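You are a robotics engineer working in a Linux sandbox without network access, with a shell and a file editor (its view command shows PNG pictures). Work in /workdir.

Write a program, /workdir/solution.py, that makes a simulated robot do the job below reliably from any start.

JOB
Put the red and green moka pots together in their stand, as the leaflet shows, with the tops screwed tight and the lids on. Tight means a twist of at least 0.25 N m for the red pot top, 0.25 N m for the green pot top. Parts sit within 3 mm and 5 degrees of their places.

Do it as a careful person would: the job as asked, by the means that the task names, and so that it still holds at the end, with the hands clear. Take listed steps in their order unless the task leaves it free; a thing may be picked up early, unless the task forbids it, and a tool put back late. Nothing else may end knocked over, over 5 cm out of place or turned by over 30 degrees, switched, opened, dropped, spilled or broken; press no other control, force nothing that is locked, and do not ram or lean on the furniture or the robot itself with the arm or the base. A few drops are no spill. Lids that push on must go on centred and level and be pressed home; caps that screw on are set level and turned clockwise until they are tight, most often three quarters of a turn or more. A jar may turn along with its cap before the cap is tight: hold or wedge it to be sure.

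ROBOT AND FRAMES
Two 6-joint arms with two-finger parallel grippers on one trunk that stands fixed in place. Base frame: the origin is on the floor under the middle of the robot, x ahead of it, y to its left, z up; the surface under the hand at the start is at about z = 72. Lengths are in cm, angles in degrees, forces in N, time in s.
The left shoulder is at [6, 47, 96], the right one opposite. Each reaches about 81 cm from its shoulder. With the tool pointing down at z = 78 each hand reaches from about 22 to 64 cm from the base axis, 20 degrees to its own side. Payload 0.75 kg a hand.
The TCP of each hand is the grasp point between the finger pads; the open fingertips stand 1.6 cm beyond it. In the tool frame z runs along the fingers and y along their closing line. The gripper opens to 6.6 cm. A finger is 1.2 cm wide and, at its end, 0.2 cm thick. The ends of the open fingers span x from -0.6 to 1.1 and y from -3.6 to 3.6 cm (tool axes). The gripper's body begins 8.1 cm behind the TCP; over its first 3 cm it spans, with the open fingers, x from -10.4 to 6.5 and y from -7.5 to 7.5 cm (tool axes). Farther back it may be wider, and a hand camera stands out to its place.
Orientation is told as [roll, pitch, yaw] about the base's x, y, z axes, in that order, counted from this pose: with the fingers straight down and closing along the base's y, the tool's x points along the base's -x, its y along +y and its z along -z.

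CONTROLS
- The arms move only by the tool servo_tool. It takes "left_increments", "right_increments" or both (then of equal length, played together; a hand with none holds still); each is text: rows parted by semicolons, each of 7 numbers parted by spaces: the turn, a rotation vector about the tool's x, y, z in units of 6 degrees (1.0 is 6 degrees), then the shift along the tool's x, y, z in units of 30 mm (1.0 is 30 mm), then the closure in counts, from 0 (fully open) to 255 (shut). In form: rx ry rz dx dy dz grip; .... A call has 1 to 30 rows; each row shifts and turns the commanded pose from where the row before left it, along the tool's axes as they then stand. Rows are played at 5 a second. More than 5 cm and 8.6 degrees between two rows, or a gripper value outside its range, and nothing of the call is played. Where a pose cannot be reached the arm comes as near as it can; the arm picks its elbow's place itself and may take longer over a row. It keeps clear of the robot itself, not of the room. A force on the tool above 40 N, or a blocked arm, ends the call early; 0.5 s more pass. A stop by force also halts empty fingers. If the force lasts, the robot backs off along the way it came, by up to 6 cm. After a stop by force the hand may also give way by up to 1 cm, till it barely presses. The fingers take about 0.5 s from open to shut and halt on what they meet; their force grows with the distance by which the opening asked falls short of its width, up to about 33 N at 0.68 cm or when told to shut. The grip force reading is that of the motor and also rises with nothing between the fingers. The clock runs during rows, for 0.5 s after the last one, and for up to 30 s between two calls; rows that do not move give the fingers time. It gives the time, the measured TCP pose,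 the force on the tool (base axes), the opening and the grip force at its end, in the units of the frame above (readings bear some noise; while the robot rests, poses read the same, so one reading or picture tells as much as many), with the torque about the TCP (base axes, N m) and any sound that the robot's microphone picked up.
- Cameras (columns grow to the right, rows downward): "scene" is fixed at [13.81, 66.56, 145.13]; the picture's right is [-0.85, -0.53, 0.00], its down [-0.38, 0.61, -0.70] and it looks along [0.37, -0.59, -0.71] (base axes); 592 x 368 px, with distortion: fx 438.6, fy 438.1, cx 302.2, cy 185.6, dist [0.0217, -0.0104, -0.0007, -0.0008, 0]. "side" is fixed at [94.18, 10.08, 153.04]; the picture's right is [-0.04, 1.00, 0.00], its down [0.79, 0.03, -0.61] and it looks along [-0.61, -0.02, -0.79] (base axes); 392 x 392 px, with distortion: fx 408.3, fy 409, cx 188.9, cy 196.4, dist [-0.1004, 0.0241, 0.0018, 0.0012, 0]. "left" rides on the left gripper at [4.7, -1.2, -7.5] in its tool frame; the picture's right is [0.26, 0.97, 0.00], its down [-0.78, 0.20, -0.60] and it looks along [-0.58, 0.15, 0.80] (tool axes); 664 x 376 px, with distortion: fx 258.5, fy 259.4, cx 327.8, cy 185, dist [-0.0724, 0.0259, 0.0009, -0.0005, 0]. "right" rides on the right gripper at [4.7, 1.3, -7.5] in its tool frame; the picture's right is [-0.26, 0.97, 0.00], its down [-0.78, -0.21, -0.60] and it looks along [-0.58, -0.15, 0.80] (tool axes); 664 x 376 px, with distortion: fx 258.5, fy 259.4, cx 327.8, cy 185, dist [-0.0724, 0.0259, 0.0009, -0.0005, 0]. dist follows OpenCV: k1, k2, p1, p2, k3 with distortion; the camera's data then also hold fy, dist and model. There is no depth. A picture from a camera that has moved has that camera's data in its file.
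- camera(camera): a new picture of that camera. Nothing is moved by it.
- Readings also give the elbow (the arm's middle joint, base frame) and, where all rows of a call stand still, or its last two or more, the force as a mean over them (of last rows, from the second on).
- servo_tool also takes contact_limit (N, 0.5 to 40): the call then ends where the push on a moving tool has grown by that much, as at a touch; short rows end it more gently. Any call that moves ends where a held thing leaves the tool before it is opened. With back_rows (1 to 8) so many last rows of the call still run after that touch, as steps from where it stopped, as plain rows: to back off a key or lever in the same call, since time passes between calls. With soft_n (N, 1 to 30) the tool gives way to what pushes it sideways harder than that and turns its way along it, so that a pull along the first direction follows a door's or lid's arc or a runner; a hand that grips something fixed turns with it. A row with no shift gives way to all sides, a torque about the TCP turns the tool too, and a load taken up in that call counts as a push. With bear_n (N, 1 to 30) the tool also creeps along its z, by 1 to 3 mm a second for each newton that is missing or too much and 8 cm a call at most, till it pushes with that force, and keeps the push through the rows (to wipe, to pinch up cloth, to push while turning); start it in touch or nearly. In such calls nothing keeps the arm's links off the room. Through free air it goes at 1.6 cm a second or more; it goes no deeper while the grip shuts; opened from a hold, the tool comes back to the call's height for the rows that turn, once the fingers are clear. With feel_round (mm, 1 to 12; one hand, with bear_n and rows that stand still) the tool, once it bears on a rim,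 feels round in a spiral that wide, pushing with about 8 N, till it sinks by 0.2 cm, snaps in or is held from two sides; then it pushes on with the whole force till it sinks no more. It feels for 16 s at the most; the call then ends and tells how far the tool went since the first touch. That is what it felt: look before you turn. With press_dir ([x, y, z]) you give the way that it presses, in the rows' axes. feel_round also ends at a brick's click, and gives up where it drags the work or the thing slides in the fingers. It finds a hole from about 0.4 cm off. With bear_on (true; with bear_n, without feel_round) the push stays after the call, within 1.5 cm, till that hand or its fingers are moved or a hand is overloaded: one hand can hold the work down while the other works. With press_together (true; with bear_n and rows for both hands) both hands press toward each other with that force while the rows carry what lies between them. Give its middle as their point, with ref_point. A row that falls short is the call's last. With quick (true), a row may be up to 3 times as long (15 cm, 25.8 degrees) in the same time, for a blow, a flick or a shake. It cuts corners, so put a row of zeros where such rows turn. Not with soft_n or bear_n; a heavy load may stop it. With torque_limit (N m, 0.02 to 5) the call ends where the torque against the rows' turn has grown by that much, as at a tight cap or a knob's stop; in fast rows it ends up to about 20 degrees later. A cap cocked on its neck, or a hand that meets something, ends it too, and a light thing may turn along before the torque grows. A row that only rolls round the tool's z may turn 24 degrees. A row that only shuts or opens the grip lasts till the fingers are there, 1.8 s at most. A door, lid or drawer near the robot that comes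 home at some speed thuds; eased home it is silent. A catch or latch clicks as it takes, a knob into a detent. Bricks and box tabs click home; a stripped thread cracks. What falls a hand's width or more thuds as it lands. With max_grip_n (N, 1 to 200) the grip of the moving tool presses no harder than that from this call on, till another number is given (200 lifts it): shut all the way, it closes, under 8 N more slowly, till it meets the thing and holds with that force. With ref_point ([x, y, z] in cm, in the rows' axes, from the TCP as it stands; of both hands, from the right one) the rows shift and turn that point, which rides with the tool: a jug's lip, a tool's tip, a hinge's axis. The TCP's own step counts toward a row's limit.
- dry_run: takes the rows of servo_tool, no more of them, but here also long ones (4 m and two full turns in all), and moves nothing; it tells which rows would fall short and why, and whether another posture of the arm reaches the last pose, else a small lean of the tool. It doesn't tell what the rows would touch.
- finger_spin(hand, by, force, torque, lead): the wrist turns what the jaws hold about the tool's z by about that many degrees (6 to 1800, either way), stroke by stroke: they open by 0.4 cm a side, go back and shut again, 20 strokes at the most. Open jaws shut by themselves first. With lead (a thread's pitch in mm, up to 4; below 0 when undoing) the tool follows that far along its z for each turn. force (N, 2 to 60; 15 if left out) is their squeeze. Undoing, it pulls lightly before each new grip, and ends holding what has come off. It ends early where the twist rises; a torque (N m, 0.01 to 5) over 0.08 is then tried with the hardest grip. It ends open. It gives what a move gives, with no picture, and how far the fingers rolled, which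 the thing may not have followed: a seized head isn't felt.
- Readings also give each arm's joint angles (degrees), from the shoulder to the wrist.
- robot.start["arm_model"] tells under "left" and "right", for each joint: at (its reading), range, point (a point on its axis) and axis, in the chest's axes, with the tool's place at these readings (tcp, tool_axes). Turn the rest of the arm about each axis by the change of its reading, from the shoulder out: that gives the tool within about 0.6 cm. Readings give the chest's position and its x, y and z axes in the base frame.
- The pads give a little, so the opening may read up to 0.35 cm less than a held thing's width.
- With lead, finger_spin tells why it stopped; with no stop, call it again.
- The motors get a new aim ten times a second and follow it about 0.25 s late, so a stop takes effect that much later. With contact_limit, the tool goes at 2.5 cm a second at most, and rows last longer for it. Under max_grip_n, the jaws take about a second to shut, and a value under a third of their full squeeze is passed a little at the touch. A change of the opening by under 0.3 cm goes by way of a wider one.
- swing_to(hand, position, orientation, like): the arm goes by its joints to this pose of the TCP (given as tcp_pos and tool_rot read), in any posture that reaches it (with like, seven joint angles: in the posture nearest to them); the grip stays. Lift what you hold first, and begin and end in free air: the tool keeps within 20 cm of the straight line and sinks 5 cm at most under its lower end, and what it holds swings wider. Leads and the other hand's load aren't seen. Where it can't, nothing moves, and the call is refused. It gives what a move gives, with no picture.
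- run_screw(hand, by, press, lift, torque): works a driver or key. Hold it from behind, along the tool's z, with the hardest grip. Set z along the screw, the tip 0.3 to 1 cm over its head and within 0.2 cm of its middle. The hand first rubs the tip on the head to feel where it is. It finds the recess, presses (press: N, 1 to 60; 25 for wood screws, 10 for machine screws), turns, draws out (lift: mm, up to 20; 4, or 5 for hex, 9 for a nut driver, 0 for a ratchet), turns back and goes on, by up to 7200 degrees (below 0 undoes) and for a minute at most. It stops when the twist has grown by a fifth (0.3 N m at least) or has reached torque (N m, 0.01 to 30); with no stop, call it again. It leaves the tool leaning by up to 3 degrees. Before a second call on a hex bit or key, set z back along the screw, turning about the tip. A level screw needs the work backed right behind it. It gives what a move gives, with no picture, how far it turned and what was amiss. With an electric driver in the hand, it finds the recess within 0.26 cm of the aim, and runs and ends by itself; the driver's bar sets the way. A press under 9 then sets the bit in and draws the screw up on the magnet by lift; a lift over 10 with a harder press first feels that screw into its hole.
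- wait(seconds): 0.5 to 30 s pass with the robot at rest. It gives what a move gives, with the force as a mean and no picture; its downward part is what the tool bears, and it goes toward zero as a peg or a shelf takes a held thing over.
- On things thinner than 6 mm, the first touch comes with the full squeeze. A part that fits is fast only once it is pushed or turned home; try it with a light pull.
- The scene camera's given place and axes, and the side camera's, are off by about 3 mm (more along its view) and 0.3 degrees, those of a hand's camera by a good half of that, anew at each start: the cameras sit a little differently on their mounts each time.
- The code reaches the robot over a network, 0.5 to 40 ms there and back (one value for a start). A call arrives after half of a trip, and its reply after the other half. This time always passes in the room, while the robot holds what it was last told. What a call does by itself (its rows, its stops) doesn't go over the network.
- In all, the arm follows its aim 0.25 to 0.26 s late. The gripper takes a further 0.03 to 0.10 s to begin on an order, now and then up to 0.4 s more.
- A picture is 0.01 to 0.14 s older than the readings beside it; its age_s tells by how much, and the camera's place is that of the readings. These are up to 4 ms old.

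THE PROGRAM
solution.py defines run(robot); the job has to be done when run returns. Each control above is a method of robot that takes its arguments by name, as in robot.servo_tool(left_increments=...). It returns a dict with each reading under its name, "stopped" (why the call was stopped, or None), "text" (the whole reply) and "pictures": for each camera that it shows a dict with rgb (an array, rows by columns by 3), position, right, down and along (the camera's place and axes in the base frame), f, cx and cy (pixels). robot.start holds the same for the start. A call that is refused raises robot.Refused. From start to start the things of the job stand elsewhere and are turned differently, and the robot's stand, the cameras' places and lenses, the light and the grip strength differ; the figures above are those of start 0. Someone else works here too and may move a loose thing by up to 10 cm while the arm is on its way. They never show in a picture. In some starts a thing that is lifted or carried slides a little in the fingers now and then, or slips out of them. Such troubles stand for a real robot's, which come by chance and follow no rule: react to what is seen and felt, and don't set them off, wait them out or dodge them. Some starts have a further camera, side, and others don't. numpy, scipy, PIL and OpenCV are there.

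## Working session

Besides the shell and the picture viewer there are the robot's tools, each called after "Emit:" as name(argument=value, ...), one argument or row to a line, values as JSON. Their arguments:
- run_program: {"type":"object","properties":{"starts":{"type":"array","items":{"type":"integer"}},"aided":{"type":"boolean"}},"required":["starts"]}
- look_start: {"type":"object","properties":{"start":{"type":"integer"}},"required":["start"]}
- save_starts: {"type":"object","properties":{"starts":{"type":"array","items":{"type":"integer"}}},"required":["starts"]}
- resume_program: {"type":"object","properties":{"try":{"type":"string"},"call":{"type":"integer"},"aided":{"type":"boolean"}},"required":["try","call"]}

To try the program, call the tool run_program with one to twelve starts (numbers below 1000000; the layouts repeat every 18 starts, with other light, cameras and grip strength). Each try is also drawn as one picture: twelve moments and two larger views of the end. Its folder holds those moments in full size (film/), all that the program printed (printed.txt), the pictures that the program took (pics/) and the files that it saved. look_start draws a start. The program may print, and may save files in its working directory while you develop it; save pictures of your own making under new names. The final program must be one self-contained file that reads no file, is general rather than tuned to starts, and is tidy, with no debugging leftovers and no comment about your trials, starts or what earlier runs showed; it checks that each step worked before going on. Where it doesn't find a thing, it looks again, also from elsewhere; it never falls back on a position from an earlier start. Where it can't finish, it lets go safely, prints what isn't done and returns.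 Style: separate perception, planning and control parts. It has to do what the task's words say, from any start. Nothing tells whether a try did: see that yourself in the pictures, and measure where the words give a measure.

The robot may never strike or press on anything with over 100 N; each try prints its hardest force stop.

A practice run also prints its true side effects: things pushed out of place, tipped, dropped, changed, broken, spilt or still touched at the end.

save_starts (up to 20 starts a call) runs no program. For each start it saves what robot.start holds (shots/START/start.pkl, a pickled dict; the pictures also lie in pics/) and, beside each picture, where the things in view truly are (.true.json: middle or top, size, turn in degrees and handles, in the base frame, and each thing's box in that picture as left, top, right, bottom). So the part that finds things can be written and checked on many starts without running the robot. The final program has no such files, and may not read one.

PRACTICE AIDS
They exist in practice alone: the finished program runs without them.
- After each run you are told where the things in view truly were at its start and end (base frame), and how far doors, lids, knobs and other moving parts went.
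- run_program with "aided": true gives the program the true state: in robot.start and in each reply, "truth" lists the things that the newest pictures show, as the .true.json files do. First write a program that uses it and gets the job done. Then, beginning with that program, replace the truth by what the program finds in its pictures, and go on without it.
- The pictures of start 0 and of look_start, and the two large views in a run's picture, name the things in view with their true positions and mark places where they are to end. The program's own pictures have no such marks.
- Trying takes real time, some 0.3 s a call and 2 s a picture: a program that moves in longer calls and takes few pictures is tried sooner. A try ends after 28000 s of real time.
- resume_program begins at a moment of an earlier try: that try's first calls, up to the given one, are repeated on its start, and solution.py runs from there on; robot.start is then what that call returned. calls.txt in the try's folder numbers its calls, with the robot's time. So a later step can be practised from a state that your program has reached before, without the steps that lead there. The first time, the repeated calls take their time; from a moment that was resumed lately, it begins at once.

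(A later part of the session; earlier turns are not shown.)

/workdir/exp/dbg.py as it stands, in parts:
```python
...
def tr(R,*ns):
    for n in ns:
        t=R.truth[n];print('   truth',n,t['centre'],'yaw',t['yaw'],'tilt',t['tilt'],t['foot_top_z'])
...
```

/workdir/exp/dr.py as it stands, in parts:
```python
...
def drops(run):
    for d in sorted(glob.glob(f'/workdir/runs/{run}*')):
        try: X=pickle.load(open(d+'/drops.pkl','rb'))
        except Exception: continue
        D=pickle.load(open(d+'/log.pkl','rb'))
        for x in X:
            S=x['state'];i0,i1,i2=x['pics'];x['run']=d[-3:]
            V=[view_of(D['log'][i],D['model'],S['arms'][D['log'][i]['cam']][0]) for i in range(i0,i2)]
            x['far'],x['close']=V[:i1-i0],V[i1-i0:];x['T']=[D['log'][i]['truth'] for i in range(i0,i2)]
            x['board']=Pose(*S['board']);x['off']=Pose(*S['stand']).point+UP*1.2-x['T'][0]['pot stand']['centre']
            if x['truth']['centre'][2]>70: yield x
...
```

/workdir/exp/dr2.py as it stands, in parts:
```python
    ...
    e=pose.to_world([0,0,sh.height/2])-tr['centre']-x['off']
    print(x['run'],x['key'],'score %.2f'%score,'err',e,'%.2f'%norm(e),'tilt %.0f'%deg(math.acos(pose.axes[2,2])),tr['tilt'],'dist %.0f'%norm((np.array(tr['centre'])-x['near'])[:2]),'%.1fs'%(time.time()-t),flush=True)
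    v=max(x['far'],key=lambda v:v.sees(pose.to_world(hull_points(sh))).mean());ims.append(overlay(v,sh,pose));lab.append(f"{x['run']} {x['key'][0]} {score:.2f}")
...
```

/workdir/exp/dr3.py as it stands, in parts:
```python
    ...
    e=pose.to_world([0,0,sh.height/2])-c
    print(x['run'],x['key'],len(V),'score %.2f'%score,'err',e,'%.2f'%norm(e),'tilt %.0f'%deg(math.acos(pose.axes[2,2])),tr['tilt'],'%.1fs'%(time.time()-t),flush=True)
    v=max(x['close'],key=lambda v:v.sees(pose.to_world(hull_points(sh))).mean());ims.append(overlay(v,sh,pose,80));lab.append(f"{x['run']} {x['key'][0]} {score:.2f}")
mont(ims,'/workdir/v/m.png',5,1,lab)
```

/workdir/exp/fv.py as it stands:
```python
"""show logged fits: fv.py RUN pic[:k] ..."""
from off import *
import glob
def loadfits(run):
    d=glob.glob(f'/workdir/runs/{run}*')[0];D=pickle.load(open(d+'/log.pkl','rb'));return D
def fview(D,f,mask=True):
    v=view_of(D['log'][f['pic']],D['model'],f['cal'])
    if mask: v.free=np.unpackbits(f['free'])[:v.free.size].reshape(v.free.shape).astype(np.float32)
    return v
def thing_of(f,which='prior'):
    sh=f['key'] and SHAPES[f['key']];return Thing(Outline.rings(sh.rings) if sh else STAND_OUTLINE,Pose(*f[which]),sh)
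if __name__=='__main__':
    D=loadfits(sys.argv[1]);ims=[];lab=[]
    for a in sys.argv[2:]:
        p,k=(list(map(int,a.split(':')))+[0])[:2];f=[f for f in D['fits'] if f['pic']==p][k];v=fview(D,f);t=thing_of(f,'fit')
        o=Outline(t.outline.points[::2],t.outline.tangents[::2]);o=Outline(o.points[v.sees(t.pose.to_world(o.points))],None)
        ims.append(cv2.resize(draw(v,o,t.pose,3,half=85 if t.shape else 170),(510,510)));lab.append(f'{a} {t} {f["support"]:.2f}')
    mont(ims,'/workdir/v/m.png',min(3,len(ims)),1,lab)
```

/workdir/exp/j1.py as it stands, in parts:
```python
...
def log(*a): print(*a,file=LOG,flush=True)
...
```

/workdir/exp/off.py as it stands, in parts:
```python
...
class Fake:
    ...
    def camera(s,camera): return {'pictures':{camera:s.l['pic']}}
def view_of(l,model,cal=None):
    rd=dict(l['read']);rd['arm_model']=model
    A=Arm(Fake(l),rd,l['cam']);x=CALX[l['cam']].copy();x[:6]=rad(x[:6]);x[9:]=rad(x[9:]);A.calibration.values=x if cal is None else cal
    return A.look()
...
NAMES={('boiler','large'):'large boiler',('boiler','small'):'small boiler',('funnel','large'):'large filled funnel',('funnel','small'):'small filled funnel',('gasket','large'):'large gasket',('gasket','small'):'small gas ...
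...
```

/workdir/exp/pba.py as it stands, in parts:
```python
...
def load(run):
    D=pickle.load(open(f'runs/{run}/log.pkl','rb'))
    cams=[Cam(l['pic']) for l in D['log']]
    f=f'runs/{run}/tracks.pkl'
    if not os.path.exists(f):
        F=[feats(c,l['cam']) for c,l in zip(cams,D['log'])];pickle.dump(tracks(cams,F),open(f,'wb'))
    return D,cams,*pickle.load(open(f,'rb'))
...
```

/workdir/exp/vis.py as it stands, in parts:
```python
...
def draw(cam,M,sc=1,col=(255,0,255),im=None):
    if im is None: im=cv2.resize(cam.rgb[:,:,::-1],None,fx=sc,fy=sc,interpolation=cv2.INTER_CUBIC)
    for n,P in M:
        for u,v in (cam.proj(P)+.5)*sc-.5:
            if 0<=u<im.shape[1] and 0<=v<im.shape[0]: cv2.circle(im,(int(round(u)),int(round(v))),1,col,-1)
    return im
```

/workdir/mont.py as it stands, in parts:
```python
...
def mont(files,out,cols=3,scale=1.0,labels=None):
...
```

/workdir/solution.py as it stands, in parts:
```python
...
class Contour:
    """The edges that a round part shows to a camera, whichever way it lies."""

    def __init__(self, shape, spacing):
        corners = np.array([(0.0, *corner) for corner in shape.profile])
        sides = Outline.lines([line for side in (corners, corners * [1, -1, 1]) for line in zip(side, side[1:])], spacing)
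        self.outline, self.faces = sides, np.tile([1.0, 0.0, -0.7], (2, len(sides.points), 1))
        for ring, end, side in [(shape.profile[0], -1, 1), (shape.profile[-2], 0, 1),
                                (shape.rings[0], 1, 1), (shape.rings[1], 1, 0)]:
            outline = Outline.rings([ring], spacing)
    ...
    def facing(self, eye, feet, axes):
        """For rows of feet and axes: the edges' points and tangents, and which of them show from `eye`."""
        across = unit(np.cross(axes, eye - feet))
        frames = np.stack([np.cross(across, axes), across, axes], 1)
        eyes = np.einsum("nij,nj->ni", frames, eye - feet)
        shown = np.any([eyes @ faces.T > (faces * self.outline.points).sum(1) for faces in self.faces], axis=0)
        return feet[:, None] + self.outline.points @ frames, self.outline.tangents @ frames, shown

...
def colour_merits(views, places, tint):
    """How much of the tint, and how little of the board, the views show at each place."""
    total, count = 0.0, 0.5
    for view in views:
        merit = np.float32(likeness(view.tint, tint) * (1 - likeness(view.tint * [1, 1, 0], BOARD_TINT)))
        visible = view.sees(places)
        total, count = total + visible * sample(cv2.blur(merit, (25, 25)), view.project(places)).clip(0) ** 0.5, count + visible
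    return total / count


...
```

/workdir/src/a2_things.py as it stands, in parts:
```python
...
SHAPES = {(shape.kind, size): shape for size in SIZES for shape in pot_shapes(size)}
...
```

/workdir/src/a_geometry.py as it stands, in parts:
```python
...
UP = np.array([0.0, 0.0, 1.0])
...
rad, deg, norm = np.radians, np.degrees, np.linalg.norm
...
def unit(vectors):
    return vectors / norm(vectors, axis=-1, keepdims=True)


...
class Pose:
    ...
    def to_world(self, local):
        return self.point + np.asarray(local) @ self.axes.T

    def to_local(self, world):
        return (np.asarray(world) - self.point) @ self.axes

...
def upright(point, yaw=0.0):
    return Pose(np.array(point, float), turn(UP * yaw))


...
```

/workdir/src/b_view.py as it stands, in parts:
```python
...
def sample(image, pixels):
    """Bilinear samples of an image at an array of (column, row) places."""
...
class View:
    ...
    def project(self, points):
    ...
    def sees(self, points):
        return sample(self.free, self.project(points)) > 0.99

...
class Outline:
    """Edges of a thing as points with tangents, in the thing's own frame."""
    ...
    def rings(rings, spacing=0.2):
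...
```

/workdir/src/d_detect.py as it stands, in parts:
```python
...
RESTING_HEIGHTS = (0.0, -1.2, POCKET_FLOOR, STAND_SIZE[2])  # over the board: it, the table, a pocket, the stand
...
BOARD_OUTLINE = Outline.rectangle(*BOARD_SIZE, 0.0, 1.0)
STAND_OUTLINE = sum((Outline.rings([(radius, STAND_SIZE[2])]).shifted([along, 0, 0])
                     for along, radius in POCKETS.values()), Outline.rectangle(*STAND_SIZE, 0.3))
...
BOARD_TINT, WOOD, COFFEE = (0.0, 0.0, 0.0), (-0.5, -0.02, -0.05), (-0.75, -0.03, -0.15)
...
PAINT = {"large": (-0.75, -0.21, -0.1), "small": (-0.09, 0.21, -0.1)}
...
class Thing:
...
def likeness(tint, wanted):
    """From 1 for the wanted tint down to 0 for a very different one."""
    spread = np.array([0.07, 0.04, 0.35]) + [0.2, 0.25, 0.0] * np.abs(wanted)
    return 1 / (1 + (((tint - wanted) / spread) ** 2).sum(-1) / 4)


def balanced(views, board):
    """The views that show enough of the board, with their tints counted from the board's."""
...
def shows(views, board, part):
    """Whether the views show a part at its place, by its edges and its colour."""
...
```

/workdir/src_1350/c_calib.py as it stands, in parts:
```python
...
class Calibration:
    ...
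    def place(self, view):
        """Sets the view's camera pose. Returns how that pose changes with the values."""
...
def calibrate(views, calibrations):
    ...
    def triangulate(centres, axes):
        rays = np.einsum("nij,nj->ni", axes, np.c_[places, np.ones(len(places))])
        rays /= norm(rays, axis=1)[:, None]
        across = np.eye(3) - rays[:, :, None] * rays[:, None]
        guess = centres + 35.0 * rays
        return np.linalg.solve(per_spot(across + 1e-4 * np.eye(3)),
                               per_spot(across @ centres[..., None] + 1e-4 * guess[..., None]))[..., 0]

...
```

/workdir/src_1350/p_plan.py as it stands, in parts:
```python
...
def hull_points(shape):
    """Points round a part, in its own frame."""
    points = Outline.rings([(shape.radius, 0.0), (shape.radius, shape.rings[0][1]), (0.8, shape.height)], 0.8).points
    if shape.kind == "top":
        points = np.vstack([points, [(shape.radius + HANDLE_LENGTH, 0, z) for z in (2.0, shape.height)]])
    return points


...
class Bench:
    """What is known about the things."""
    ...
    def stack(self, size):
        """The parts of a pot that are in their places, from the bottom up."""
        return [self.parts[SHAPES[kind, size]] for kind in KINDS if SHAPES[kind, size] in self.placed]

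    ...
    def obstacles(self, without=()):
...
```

View /workdir/v/m.png

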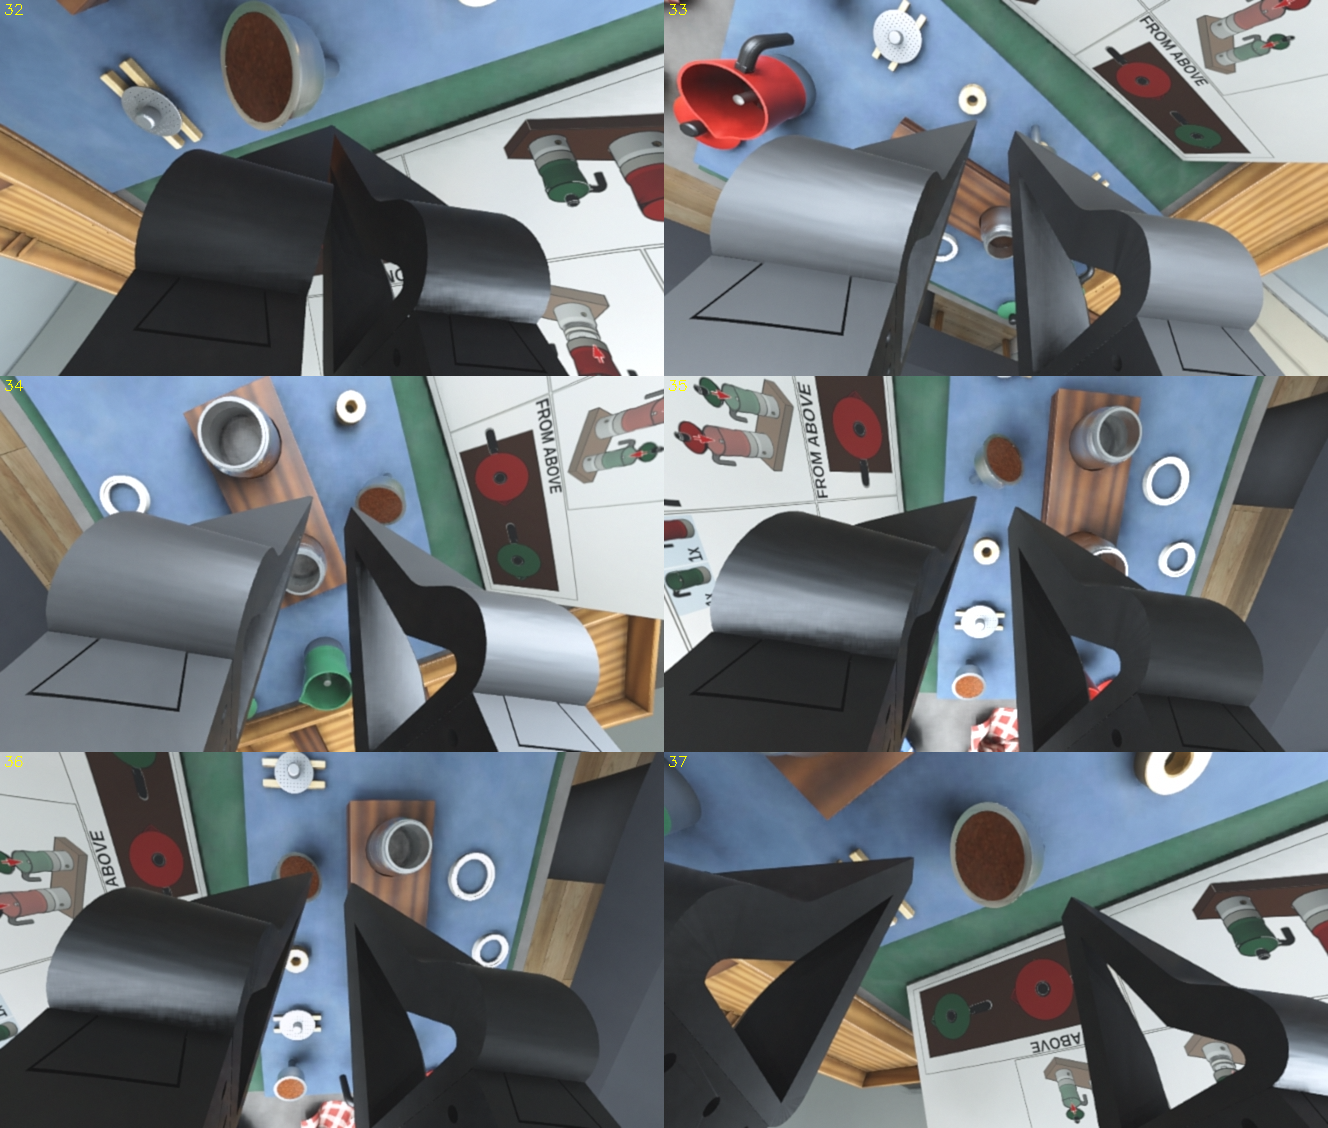

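```bash
cd /workdir; cat > src/e_fallen.py <<'E'

# ======================================================================================
# Perception: parts that have fallen over
# ======================================================================================

METAL = (-0.2, 0.0, 0.0)
DIRECTIONS = 12  # that edges in a picture are sorted into


def sharp_edges(view):
    """For each direction, a picture of how clearly a sharp edge runs across it. Shadows have soft edges."""
    sharp = cv2.GaussianBlur(view.tone, (0, 0), 0.7) - cv2.GaussianBlur(view.tone, (0, 0), 3.0)
    by_x, by_y = (cv2.Sobel(sharp, -1, *order) for order in ((1, 0), (0, 1)))
    squared, doubled = cv2.cartToPolar((by_x ** 2 - by_y ** 2).sum(2), 2 * (by_x * by_y).sum(2))
    merit = 255 * view.free * squared / (squared + 0.1 ** 2)
    return [np.uint8(merit * (2 * np.cos(doubled - 2 * np.pi * i / DIRECTIONS) - 1).clip(0)) for i in range(DIRECTIONS)]


class Contour:
    """The edges that a round part shows to a camera, whichever way it lies."""

    def __init__(self, shape, spacing):
        corners = np.array([(0.0, *corner) for corner in shape.profile])
        lines = [line for side in (corners, corners * [1, -1, 1]) for line in zip(side, side[1:])]
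        self.outline = Outline.lines(lines, spacing)
        self.faces = np.tile([1.0, 0.0, -0.7], (2, len(self.outline.points), 1))  # on either side of each edge
        for ring, end, side in [(shape.profile[0], -1, 1), (shape.profile[-2], 0, 1),
                                (shape.rings[0], 1, 1), (shape.rings[1], 1, 0)]:
            outline = Outline.rings([ring], spacing)
            faces = np.broadcast_arrays(UP * end, outline.points * [side, side, 0])
            self.outline, self.faces = self.outline + outline, np.hstack([self.faces, faces])

    def facing(self, eye, feet, axes):
        """For rows of feet and axes: the edges' points and tangents, and which of them show from `eye`."""
        across = unit(np.cross(axes, eye - feet))
        frames = np.stack([np.cross(across, axes), across, axes], 1)
        eyes = np.einsum("nij,nj->ni", frames, eye - feet)
        shown = np.any([eyes @ faces.T > (faces * self.outline.points).sum(1) for faces in self.faces], axis=0)
        return feet[:, None] + self.outline.points @ frames, self.outline.tangents @ frames, shown

    def scores(self, edges, feet, axes, slack):
        """For rows of feet and axes: how well the contour lies within `slack` pixels of each view's edges."""
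        total, count = np.zeros((2, len(feet)))
        for view, layers in edges.items():
            layers = np.float32([cv2.blur(cv2.dilate(layer, np.ones((slack, slack))), (slack, slack)) for layer in layers])
            layers -= layers.mean(0)
            rows = view.sees(feet + axes * self.outline.points[:, 2].mean())
            if rows.any():
                points, tangents, shown = self.facing(view.camera.point, feet[rows], axes[rows])
                pixels, normals = view.normals(points, tangents)
                column, row = np.clip(pixels.round(), 0, np.array(view.free.shape[::-1]) - 1).astype(int).T
                direction = np.round(np.arctan2(*normals.T[::-1]) / np.pi * DIRECTIONS).astype(int) % DIRECTIONS
                shown = shown.T * view.free[row, column]
                total[rows] += (layers[direction, row, column] * shown).sum(0) / 255
                count[rows] += shown.sum(0)
        return total / (count + 0.7 * len(self.outline.points))


def colour_merits(views, places, tint):
    """How much of the tint, and how little of the board, the views show at each place."""
    total, count = 0.0, 0.5
    for view in views:
        merit = np.float32(likeness(view.tint, tint) * (1 - likeness(view.tint * [1, 1, 0], BOARD_TINT)))
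        visible = view.sees(places)
        total += visible * sample(cv2.blur(merit, (25, 25)), view.project(places)).clip(0) ** 0.5
        count += visible
    return total / count


def find_fallen(views, board, shape, spots):
    """The pose of a part that lies any way up, over one of the spots, and how well it shows."""
    views, random = balanced(views, board), np.random.default_rng(0)
    tint = PAINT[shape.size] if shape.kind == "top" else METAL
    spots = spots[np.argsort(-colour_merits(views, spots + UP * shape.radius, tint))[:600]]
    middles = random.choice(spots, 24000)
    axes = unit(random.normal(UP * 0.4 * (shape.kind == "funnel"), [1.0, 1.0, 0.7], middles.shape))
    middles[:, 2] += np.max([radius * norm(axes[:, :2], axis=1) + (shape.height / 2 - height) * axes[:, 2]
                             for radius, height in shape.profile], axis=0)
    middles[::3, 2] += random.uniform(min(RESTING_HEIGHTS), max(RESTING_HEIGHTS), len(middles[::3]))
    contour, edges = Contour(shape, 1.0), {view: sharp_edges(view) for view in views}
    scores = contour.scores(edges, middles - axes * shape.height / 2, axes, 7)
    for slack, count in ((7, 300), (5, 150), (5, 70), (3, 30), (3, 15), (1, 8), (1, 4), (1, 2)):
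        best, stray = np.repeat(np.argsort(-scores)[:count], 30), np.tile(np.linspace(0, slack + 1, 30), count)[:, None]
        middles, axes = random.normal(middles[best], 0.06 * stray), unit(random.normal(axes[best], 0.03 * stray))
        scores = contour.scores(edges, middles - axes * shape.height / 2, axes, slack).reshape(count, -1)
        scores = np.where(scores == scores.max(1, keepdims=True), scores, -1).ravel()
    middle, axis = middles[scores.argmax()], axes[scores.argmax()]
    across = unit(np.cross(UP, axis))
    return Pose(middle - axis * shape.height / 2, np.c_[np.cross(across, axis), across, axis]), scores.max()
E
cat > exp/dr4.py <<'E'
from fv import *
import time
def things(x):
    return {SHAPES[k]:Thing(Outline.rings(SHAPES[k].rings),Pose(*p),SHAPES[k]) for k,p in x['state']['parts'].items()}
def overlay(v,sh,pose,half=60,scale=2):
    P,T,s=Contour(sh,.4).facing(v.camera.point,pose.point[None],pose.axes[:,2][None])
    return draw(v,Outline(P[s],None),upright([0,0,0]),scale,half=half)
def cases(run):
    for d in sorted(glob.glob(f'/workdir/runs/{run}*')):
        try: X=pickle.load(open(d+'/drops.pkl','rb'))
        except Exception: continue
        D=pickle.load(open(d+'/log.pkl','rb'))
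        for x in X:
            S=x['state'];x['run']=d[-3:];n=NAMES[x['key']]
            if x['truth']['centre'][2]<70: continue
            ids=x['pics']+x['all'] if 'all' in x else list(range(x['pics'][0],x['pics'][1]))
            x['ids']=[i for i in ids if norm(np.subtract(D['log'][i]['truth'][n]['centre'],x['truth']['centre']))<.3]
            x['V']=lambda ids: [view_of(D['log'][i],D['model'],S['arms'][D['log'][i]['cam']][0]) for i in ids]
            x['board']=Pose(*S['board']);x['off']=Pose(*S['stand']).point+UP*1.2-D['log'][20]['truth']['pot stand']['centre']
            x['bench']=Bench(Thing(BOARD_OUTLINE,x['board']),Thing(STAND_OUTLINE,Pose(*S['stand'])),things(x))
            yield x
def spots_of(b,part):
    o=b.obstacles([part]).cylinders;o=o[o[:,3]>b.floor+3]
    P=b.board.pose.to_world([(x,y,0) for x in np.arange(-30,30,.5) for y in np.arange(-19,19,.5)])
    return P[(np.hypot(P[:,:1]-o[:,0],P[:,1:2]-o[:,1])-o[:,2]).min(1)>1.0]
if __name__=='__main__':
  ims=[];lab=[];mode=sys.argv[2]
  for x in cases(sys.argv[1]):
    if x['key'][0] not in sys.argv[3:]: continue
    sh=SHAPES[x['key']];tr=x['truth'];b=x['bench'];spots=spots_of(b,b.parts[sh]);ids=x['ids']
    if mode=='near': ids=[i for i in ids if i not in x.get('all',[])];spots=spots[norm(spots-x['near'],axis=1)<13]
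    if not ids: continue
    V=x['V'](ids);t=time.time()
    pose,score=find_fallen(V,x['board'],sh,spots)
    e=pose.to_world([0,0,sh.height/2])-tr['centre']-x['off']
    print(x['run'],x['key'],len(V),'score %.2f'%score,'err',e,'%.2f'%norm(e),'tilt %.0f'%deg(math.acos(pose.axes[2,2])),tr['tilt'],'dist %.0f'%norm((np.array(tr['centre'])-x['near'])[:2]),x['board'].to_local(tr['centre']).round(),'%.1fs'%(time.time()-t),flush=True)
    v=max(V,key=lambda v:v.sees(pose.to_world(hull_points(sh))).mean()-.01*norm(v.camera.point-pose.point));ims.append(overlay(v,sh,pose));lab.append(f"{x['run']} {x['key'][0]} {score:.2f}")
  mont(ims,'/workdir/v/m_%s.png'%mode,6,1,lab)
E
cd exp; export OMP_NUM_THREADS=1; (timeout 560 python3 dr4.py 035 all boiler funnel top > /tmp/a.txt 2>&1 &) ; timeout 560 python3 dr4.py '03[45]' near boiler funnel top; cat /tmp/a.txt
```

```text
120 ('boiler', 'small') 5 score 0.31 err [-16.63  -8.55   0.98] 18.73 tilt 111 90 dist 7 [17.  1.  3.] 1.9s
120 ('funnel', 'small') 5 score 0.29 err [ 3.5  -4.62 -0.9 ] 5.86 tilt 82 65 dist 4 [ 18. -16.   2.] 2.0s
120 ('funnel', 'large') 5 score 0.32 err [ 0.05  0.12 -0.27] 0.30 tilt 64 65 dist 2 [ 6. -8.  2.] 2.1s
120 ('top', 'large') 5 score 0.37 err [ 7.   -4.44 -1.09] 8.36 tilt 100 63 dist 6 [11.  5.  4.] 1.9s
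120 ('top', 'small') 5 score 0.27 err [-0.15  1.8   0.43] 1.85 tilt 91 89 dist 7 [-19.   7.   2.] 2.0s
121 ('boiler', 'large') 5 score 0.23 err [-0.03 -0.03 -0.42] 0.42 tilt 69 73 dist 5 [5. 1. 5.] 2.4s
121 ('funnel', 'large') 5 score 0.29 err [  7.08 -11.04  -1.27] 13.18 tilt 73 65 dist 2 [ -2. -12.   1.] 2.4s
121 ('top', 'large') 5 score 0.31 err [0.97 0.97 0.56] 1.49 tilt 87 89 dist 9 [10. 12.  2.] 2.4s
121 ('boiler', 'small') 5 score 0.28 err [-0.23 -0.08  0.97] 1.00 tilt 33 38 dist 1 [12.  5.  3.] 1.8s
121 ('funnel', 'small') 5 score 0.36 err [ 0.99 -0.42 -0.03] 1.07 tilt 21 0 dist 0 [-21.  -8.   2.] 2.2s
121 ('top', 'small') 5 score 0.29 err [-14.46  -3.43  -2.32] 15.04 tilt 67 90 dist 6 [9. 1. 6.] 1.9s
124 ('funnel', 'large') 5 score 0.32 err [ 0.16 -0.11  0.07] 0.21 tilt 66 65 dist 2 [ -1. -11.   1.] 2.1s
124 ('boiler', 'small') 5 score 0.27 err [-5.16 -8.4  -0.99] 9.91 tilt 85 90 dist 8 [16. -4.  3.] 1.8s
124 ('top', 'large') 5 score 0.28 err [-1.41 -0.6  -0.55] 1.63 tilt 19 19 dist 1 [15.  1.  5.] 2.6s
124 ('funnel', 'small') 5 score 0.29 err [-2.71 -4.54 -2.44] 5.82 tilt 25 180 dist 6 [8. 8. 2.] 2.1s
124 ('top', 'small') 5 score 0.28 err [ 1.39 -0.31  0.34] 1.46 tilt 87 86 dist 9 [2. 8. 2.] 1.6s
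125 ('top', 'small') 5 score 0.38 err [1.53 0.54 0.13] 1.62 tilt 3 0 dist 1 [-14.   4.   3.] 2.2s
125 ('boiler', 'large') 5 score 0.38 err [0.04 0.06 0.2 ] 0.21 tilt 2 0 dist 1 [13.  3.  3.] 1.6s
125 ('funnel', 'small') 5 score 0.29 err [ -4.   -10.61   2.41] 11.60 tilt 108 81 dist 3 [15. -7.  2.] 1.8s
127 ('boiler', 'large') 5 score 0.40 err [-10.74  -5.86  -0.19] 12.24 tilt 110 90 dist 4 [14.  8.  3.] 1.8s
127 ('funnel', 'small') 5 score 0.32 err [-11.5   -5.14  -1.07] 12.64 tilt 72 74 dist 4 [-3. -9.  1.] 2.3s
127 ('top', 'large') 5 score 0.30 err [ 1.25 -0.31  0.46] 1.37 tilt 90 89 dist 7 [18.  6.  3.] 2.0s
122 ('funnel', 'large') 4 score 0.32 err [ 0.12 -0.06  0.27] 0.30 tilt 64 65 dist 3 [18. -8.  1.] 1.6s
122 ('funnel', 'small') 4 score 0.26 err [-10.2   -3.31   0.2 ] 10.72 tilt 37 65 dist 2 [10.  2.  1.] 1.4s
122 ('boiler', 'large') 4 score 0.34 err [-13.25  10.52  -0.27] 16.92 tilt 100 90 dist 8 [-1.  6.  3.] 1.8s
122 ('top', 'small') 4 score 0.24 err [-0.97  7.14 -4.13] 8.30 tilt 87 79 dist 5 [-11.  -3.   6.] 1.7s
123 ('funnel', 'large') 4 score 0.29 err [-8.79 -9.12 -1.91] 12.81 tilt 35 180 dist 11 [14.  2.  2.] 1.9s
123 ('funnel', 'small') 4 score 0.36 err [ 7.51  6.83 -1.65] 10.28 tilt 82 180 dist 9 [-9.  9.  2.] 1.5s
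123 ('boiler', 'small') 4 score 0.36 err [-5.82 16.63 -0.49] 17.63 tilt 51 90 dist 9 [-19.   7.   2.] 1.5s
123 ('top', 'small') 4 score 0.27 err [-8.24  7.13 -0.15] 10.90 tilt 93 89 dist 7 [-15.  -8.   2.] 1.9s
126 ('funnel', 'large') 4 score 0.27 err [-0.48 11.13  1.2 ] 11.21 tilt 109 65 dist 3 [ 17. -11.   2.] 1.5s
126 ('funnel', 'small') 4 score 0.33 err [  1.85 -10.62   0.58] 10.79 tilt 99 65 dist 2 [-18.  -8.   2.] 1.7s
126 ('boiler', 'large') 4 score 0.37 err [-0.05  0.13  0.35] 0.38 tilt 5 0 dist 1 [16.  3.  3.] 1.6s
126 ('top', 'large') 4 score 0.31 err [ 1.82  2.23 -0.42] 2.91 tilt 79 2 dist 2 [20. -0.  4.] 1.7s
128 ('funnel', 'large') 4 score 0.33 err [10.83 -2.59  0.22] 11.14 tilt 66 65 dist 3 [-7. -7.  2.] 1.9s
128 ('funnel', 'small') 4 score 0.35 err [-10.02  -1.66   0.69] 10.18 tilt 65 65 dist 3 [ 2. -7.  2.] 1.8s
128 ('boiler', 'large') 4 score 0.36 err [-9.44 -7.4  -1.95] 12.16 tilt 98 0 dist 2 [ 9. 11.  3.] 1.8s
128 ('top', 'large') 4 score 0.27 err [-6.39 -8.93 -0.04] 10.98 tilt 60 98 dist 6 [12. -6.  3.] 2.0s
129 ('funnel', 'small') 4 score 0.31 err [-8.74  8.1  -1.26] 11.99 tilt 77 66 dist 0 [-2. -6.  1.] 1.5s
129 ('boiler', 'large') 4 score 0.30 err [ 0.22 -7.35 -1.49] 7.51 tilt 79 74 dist 6 [ 4. -1.  5.] 1.7s
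129 ('top', 'small') 4 score 0.27 err [4.87 6.87 0.86] 8.46 tilt 83 89 dist 7 [-15.   6.   2.] 1.8s
130 ('funnel', 'large') 4 score 0.30 err [ 9.8  -7.76 -0.36] 12.51 tilt 67 65 dist 2 [-3. -8.  1.] 1.8s
130 ('funnel', 'small') 4 score 0.29 err [ 8.71 -1.07 -3.01] 9.28 tilt 12 47 dist 1 [-5. -3.  3.] 2.0s
130 ('boiler', 'small') 4 score 0.34 err [  6.09 -12.17   0.09] 13.61 tilt 94 90 dist 4 [-18.  -6.   2.] 1.7s
130 ('top', 'small') 4 score 0.29 err [-0.18 -0.79 -1.18] 1.43 tilt 77 89 dist 4 [-13.   2.   4.] 1.8s
131 ('boiler', 'small') 4 score 0.32 err [-0.66 20.57  0.53] 20.59 tilt 25 90 dist 9 [-19.   8.   2.] 2.3s
131 ('top', 'small') 4 score 0.28 err [ -5.74 -14.45   1.63] 15.64 tilt 99 89 dist 7 [-15.  -5.   2.] 1.9s
122 ('funnel', 'large') 26 score 0.34 err [-26.28 -33.67   1.18] 42.73 tilt 103 65 dist 3 [18. -8.  1.] 5.4s
122 ('funnel', 'small') 26 score 0.36 err [-16.37 -25.68  -0.68] 30.46 tilt 103 65 dist 2 [10.  2.  1.] 5.1s
122 ('boiler', 'large') 26 score 0.32 err [-13.05  17.9   -0.2 ] 22.15 tilt 105 90 dist 8 [-1.  6.  3.] 6.0s
122 ('top', 'small') 26 score 0.31 err [14.45  2.87 -2.25] 14.90 tilt 125 79 dist 5 [-11.  -3.   6.] 6.2s
123 ('funnel', 'large') 26 score 0.28 err [-16.4  -35.45  -0.3 ] 39.06 tilt 107 180 dist 11 [14.  2.  2.] 5.1s
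123 ('funnel', 'small') 26 score 0.32 err [ -9.01 -11.63  -0.64] 14.73 tilt 108 180 dist 9 [-9.  9.  2.] 5.0s
123 ('boiler', 'small') 26 score 0.32 err [-11.8    8.96   0.04] 14.82 tilt 108 90 dist 9 [-19.   7.   2.] 5.5s
123 ('top', 'small') 26 score 0.33 err [10.33 24.75  0.06] 26.82 tilt 120 89 dist 7 [-15.  -8.   2.] 5.8s
126 ('funnel', 'large') 26 score 0.29 err [ 8.6  -7.43 -0.31] 11.37 tilt 51 65 dist 3 [ 17. -11.   2.] 5.7s
126 ('funnel', 'small') 26 score 0.35 err [-26.25  33.3    1.01] 42.42 tilt 110 65 dist 2 [-18.  -8.   2.] 5.5s
126 ('boiler', 'large') 26 score 0.44 err [-0.08 -0.03 -0.01] 0.09 tilt 2 0 dist 1 [16.  3.  3.] 6.4s
126 ('top', 'large') 26 score 0.38 err [ 0.82  1.53 -0.19] 1.75 tilt 1 2 dist 2 [20. -0.  4.] 7.4s
128 ('funnel', 'large') 26 score 0.37 err [ 0.02 -0.02  0.1 ] 0.10 tilt 66 65 dist 3 [-7. -7.  2.] 5.3s
128 ('funnel', 'small') 26 score 0.40 err [-24.08  -2.26   0.34] 24.19 tilt 81 65 dist 3 [ 2. -7.  2.] 5.9s
128 ('boiler', 'large') 26 score 0.33 err [-9.35 -9.76 -0.38] 13.52 tilt 92 0 dist 2 [ 9. 11.  3.] 5.6s
```

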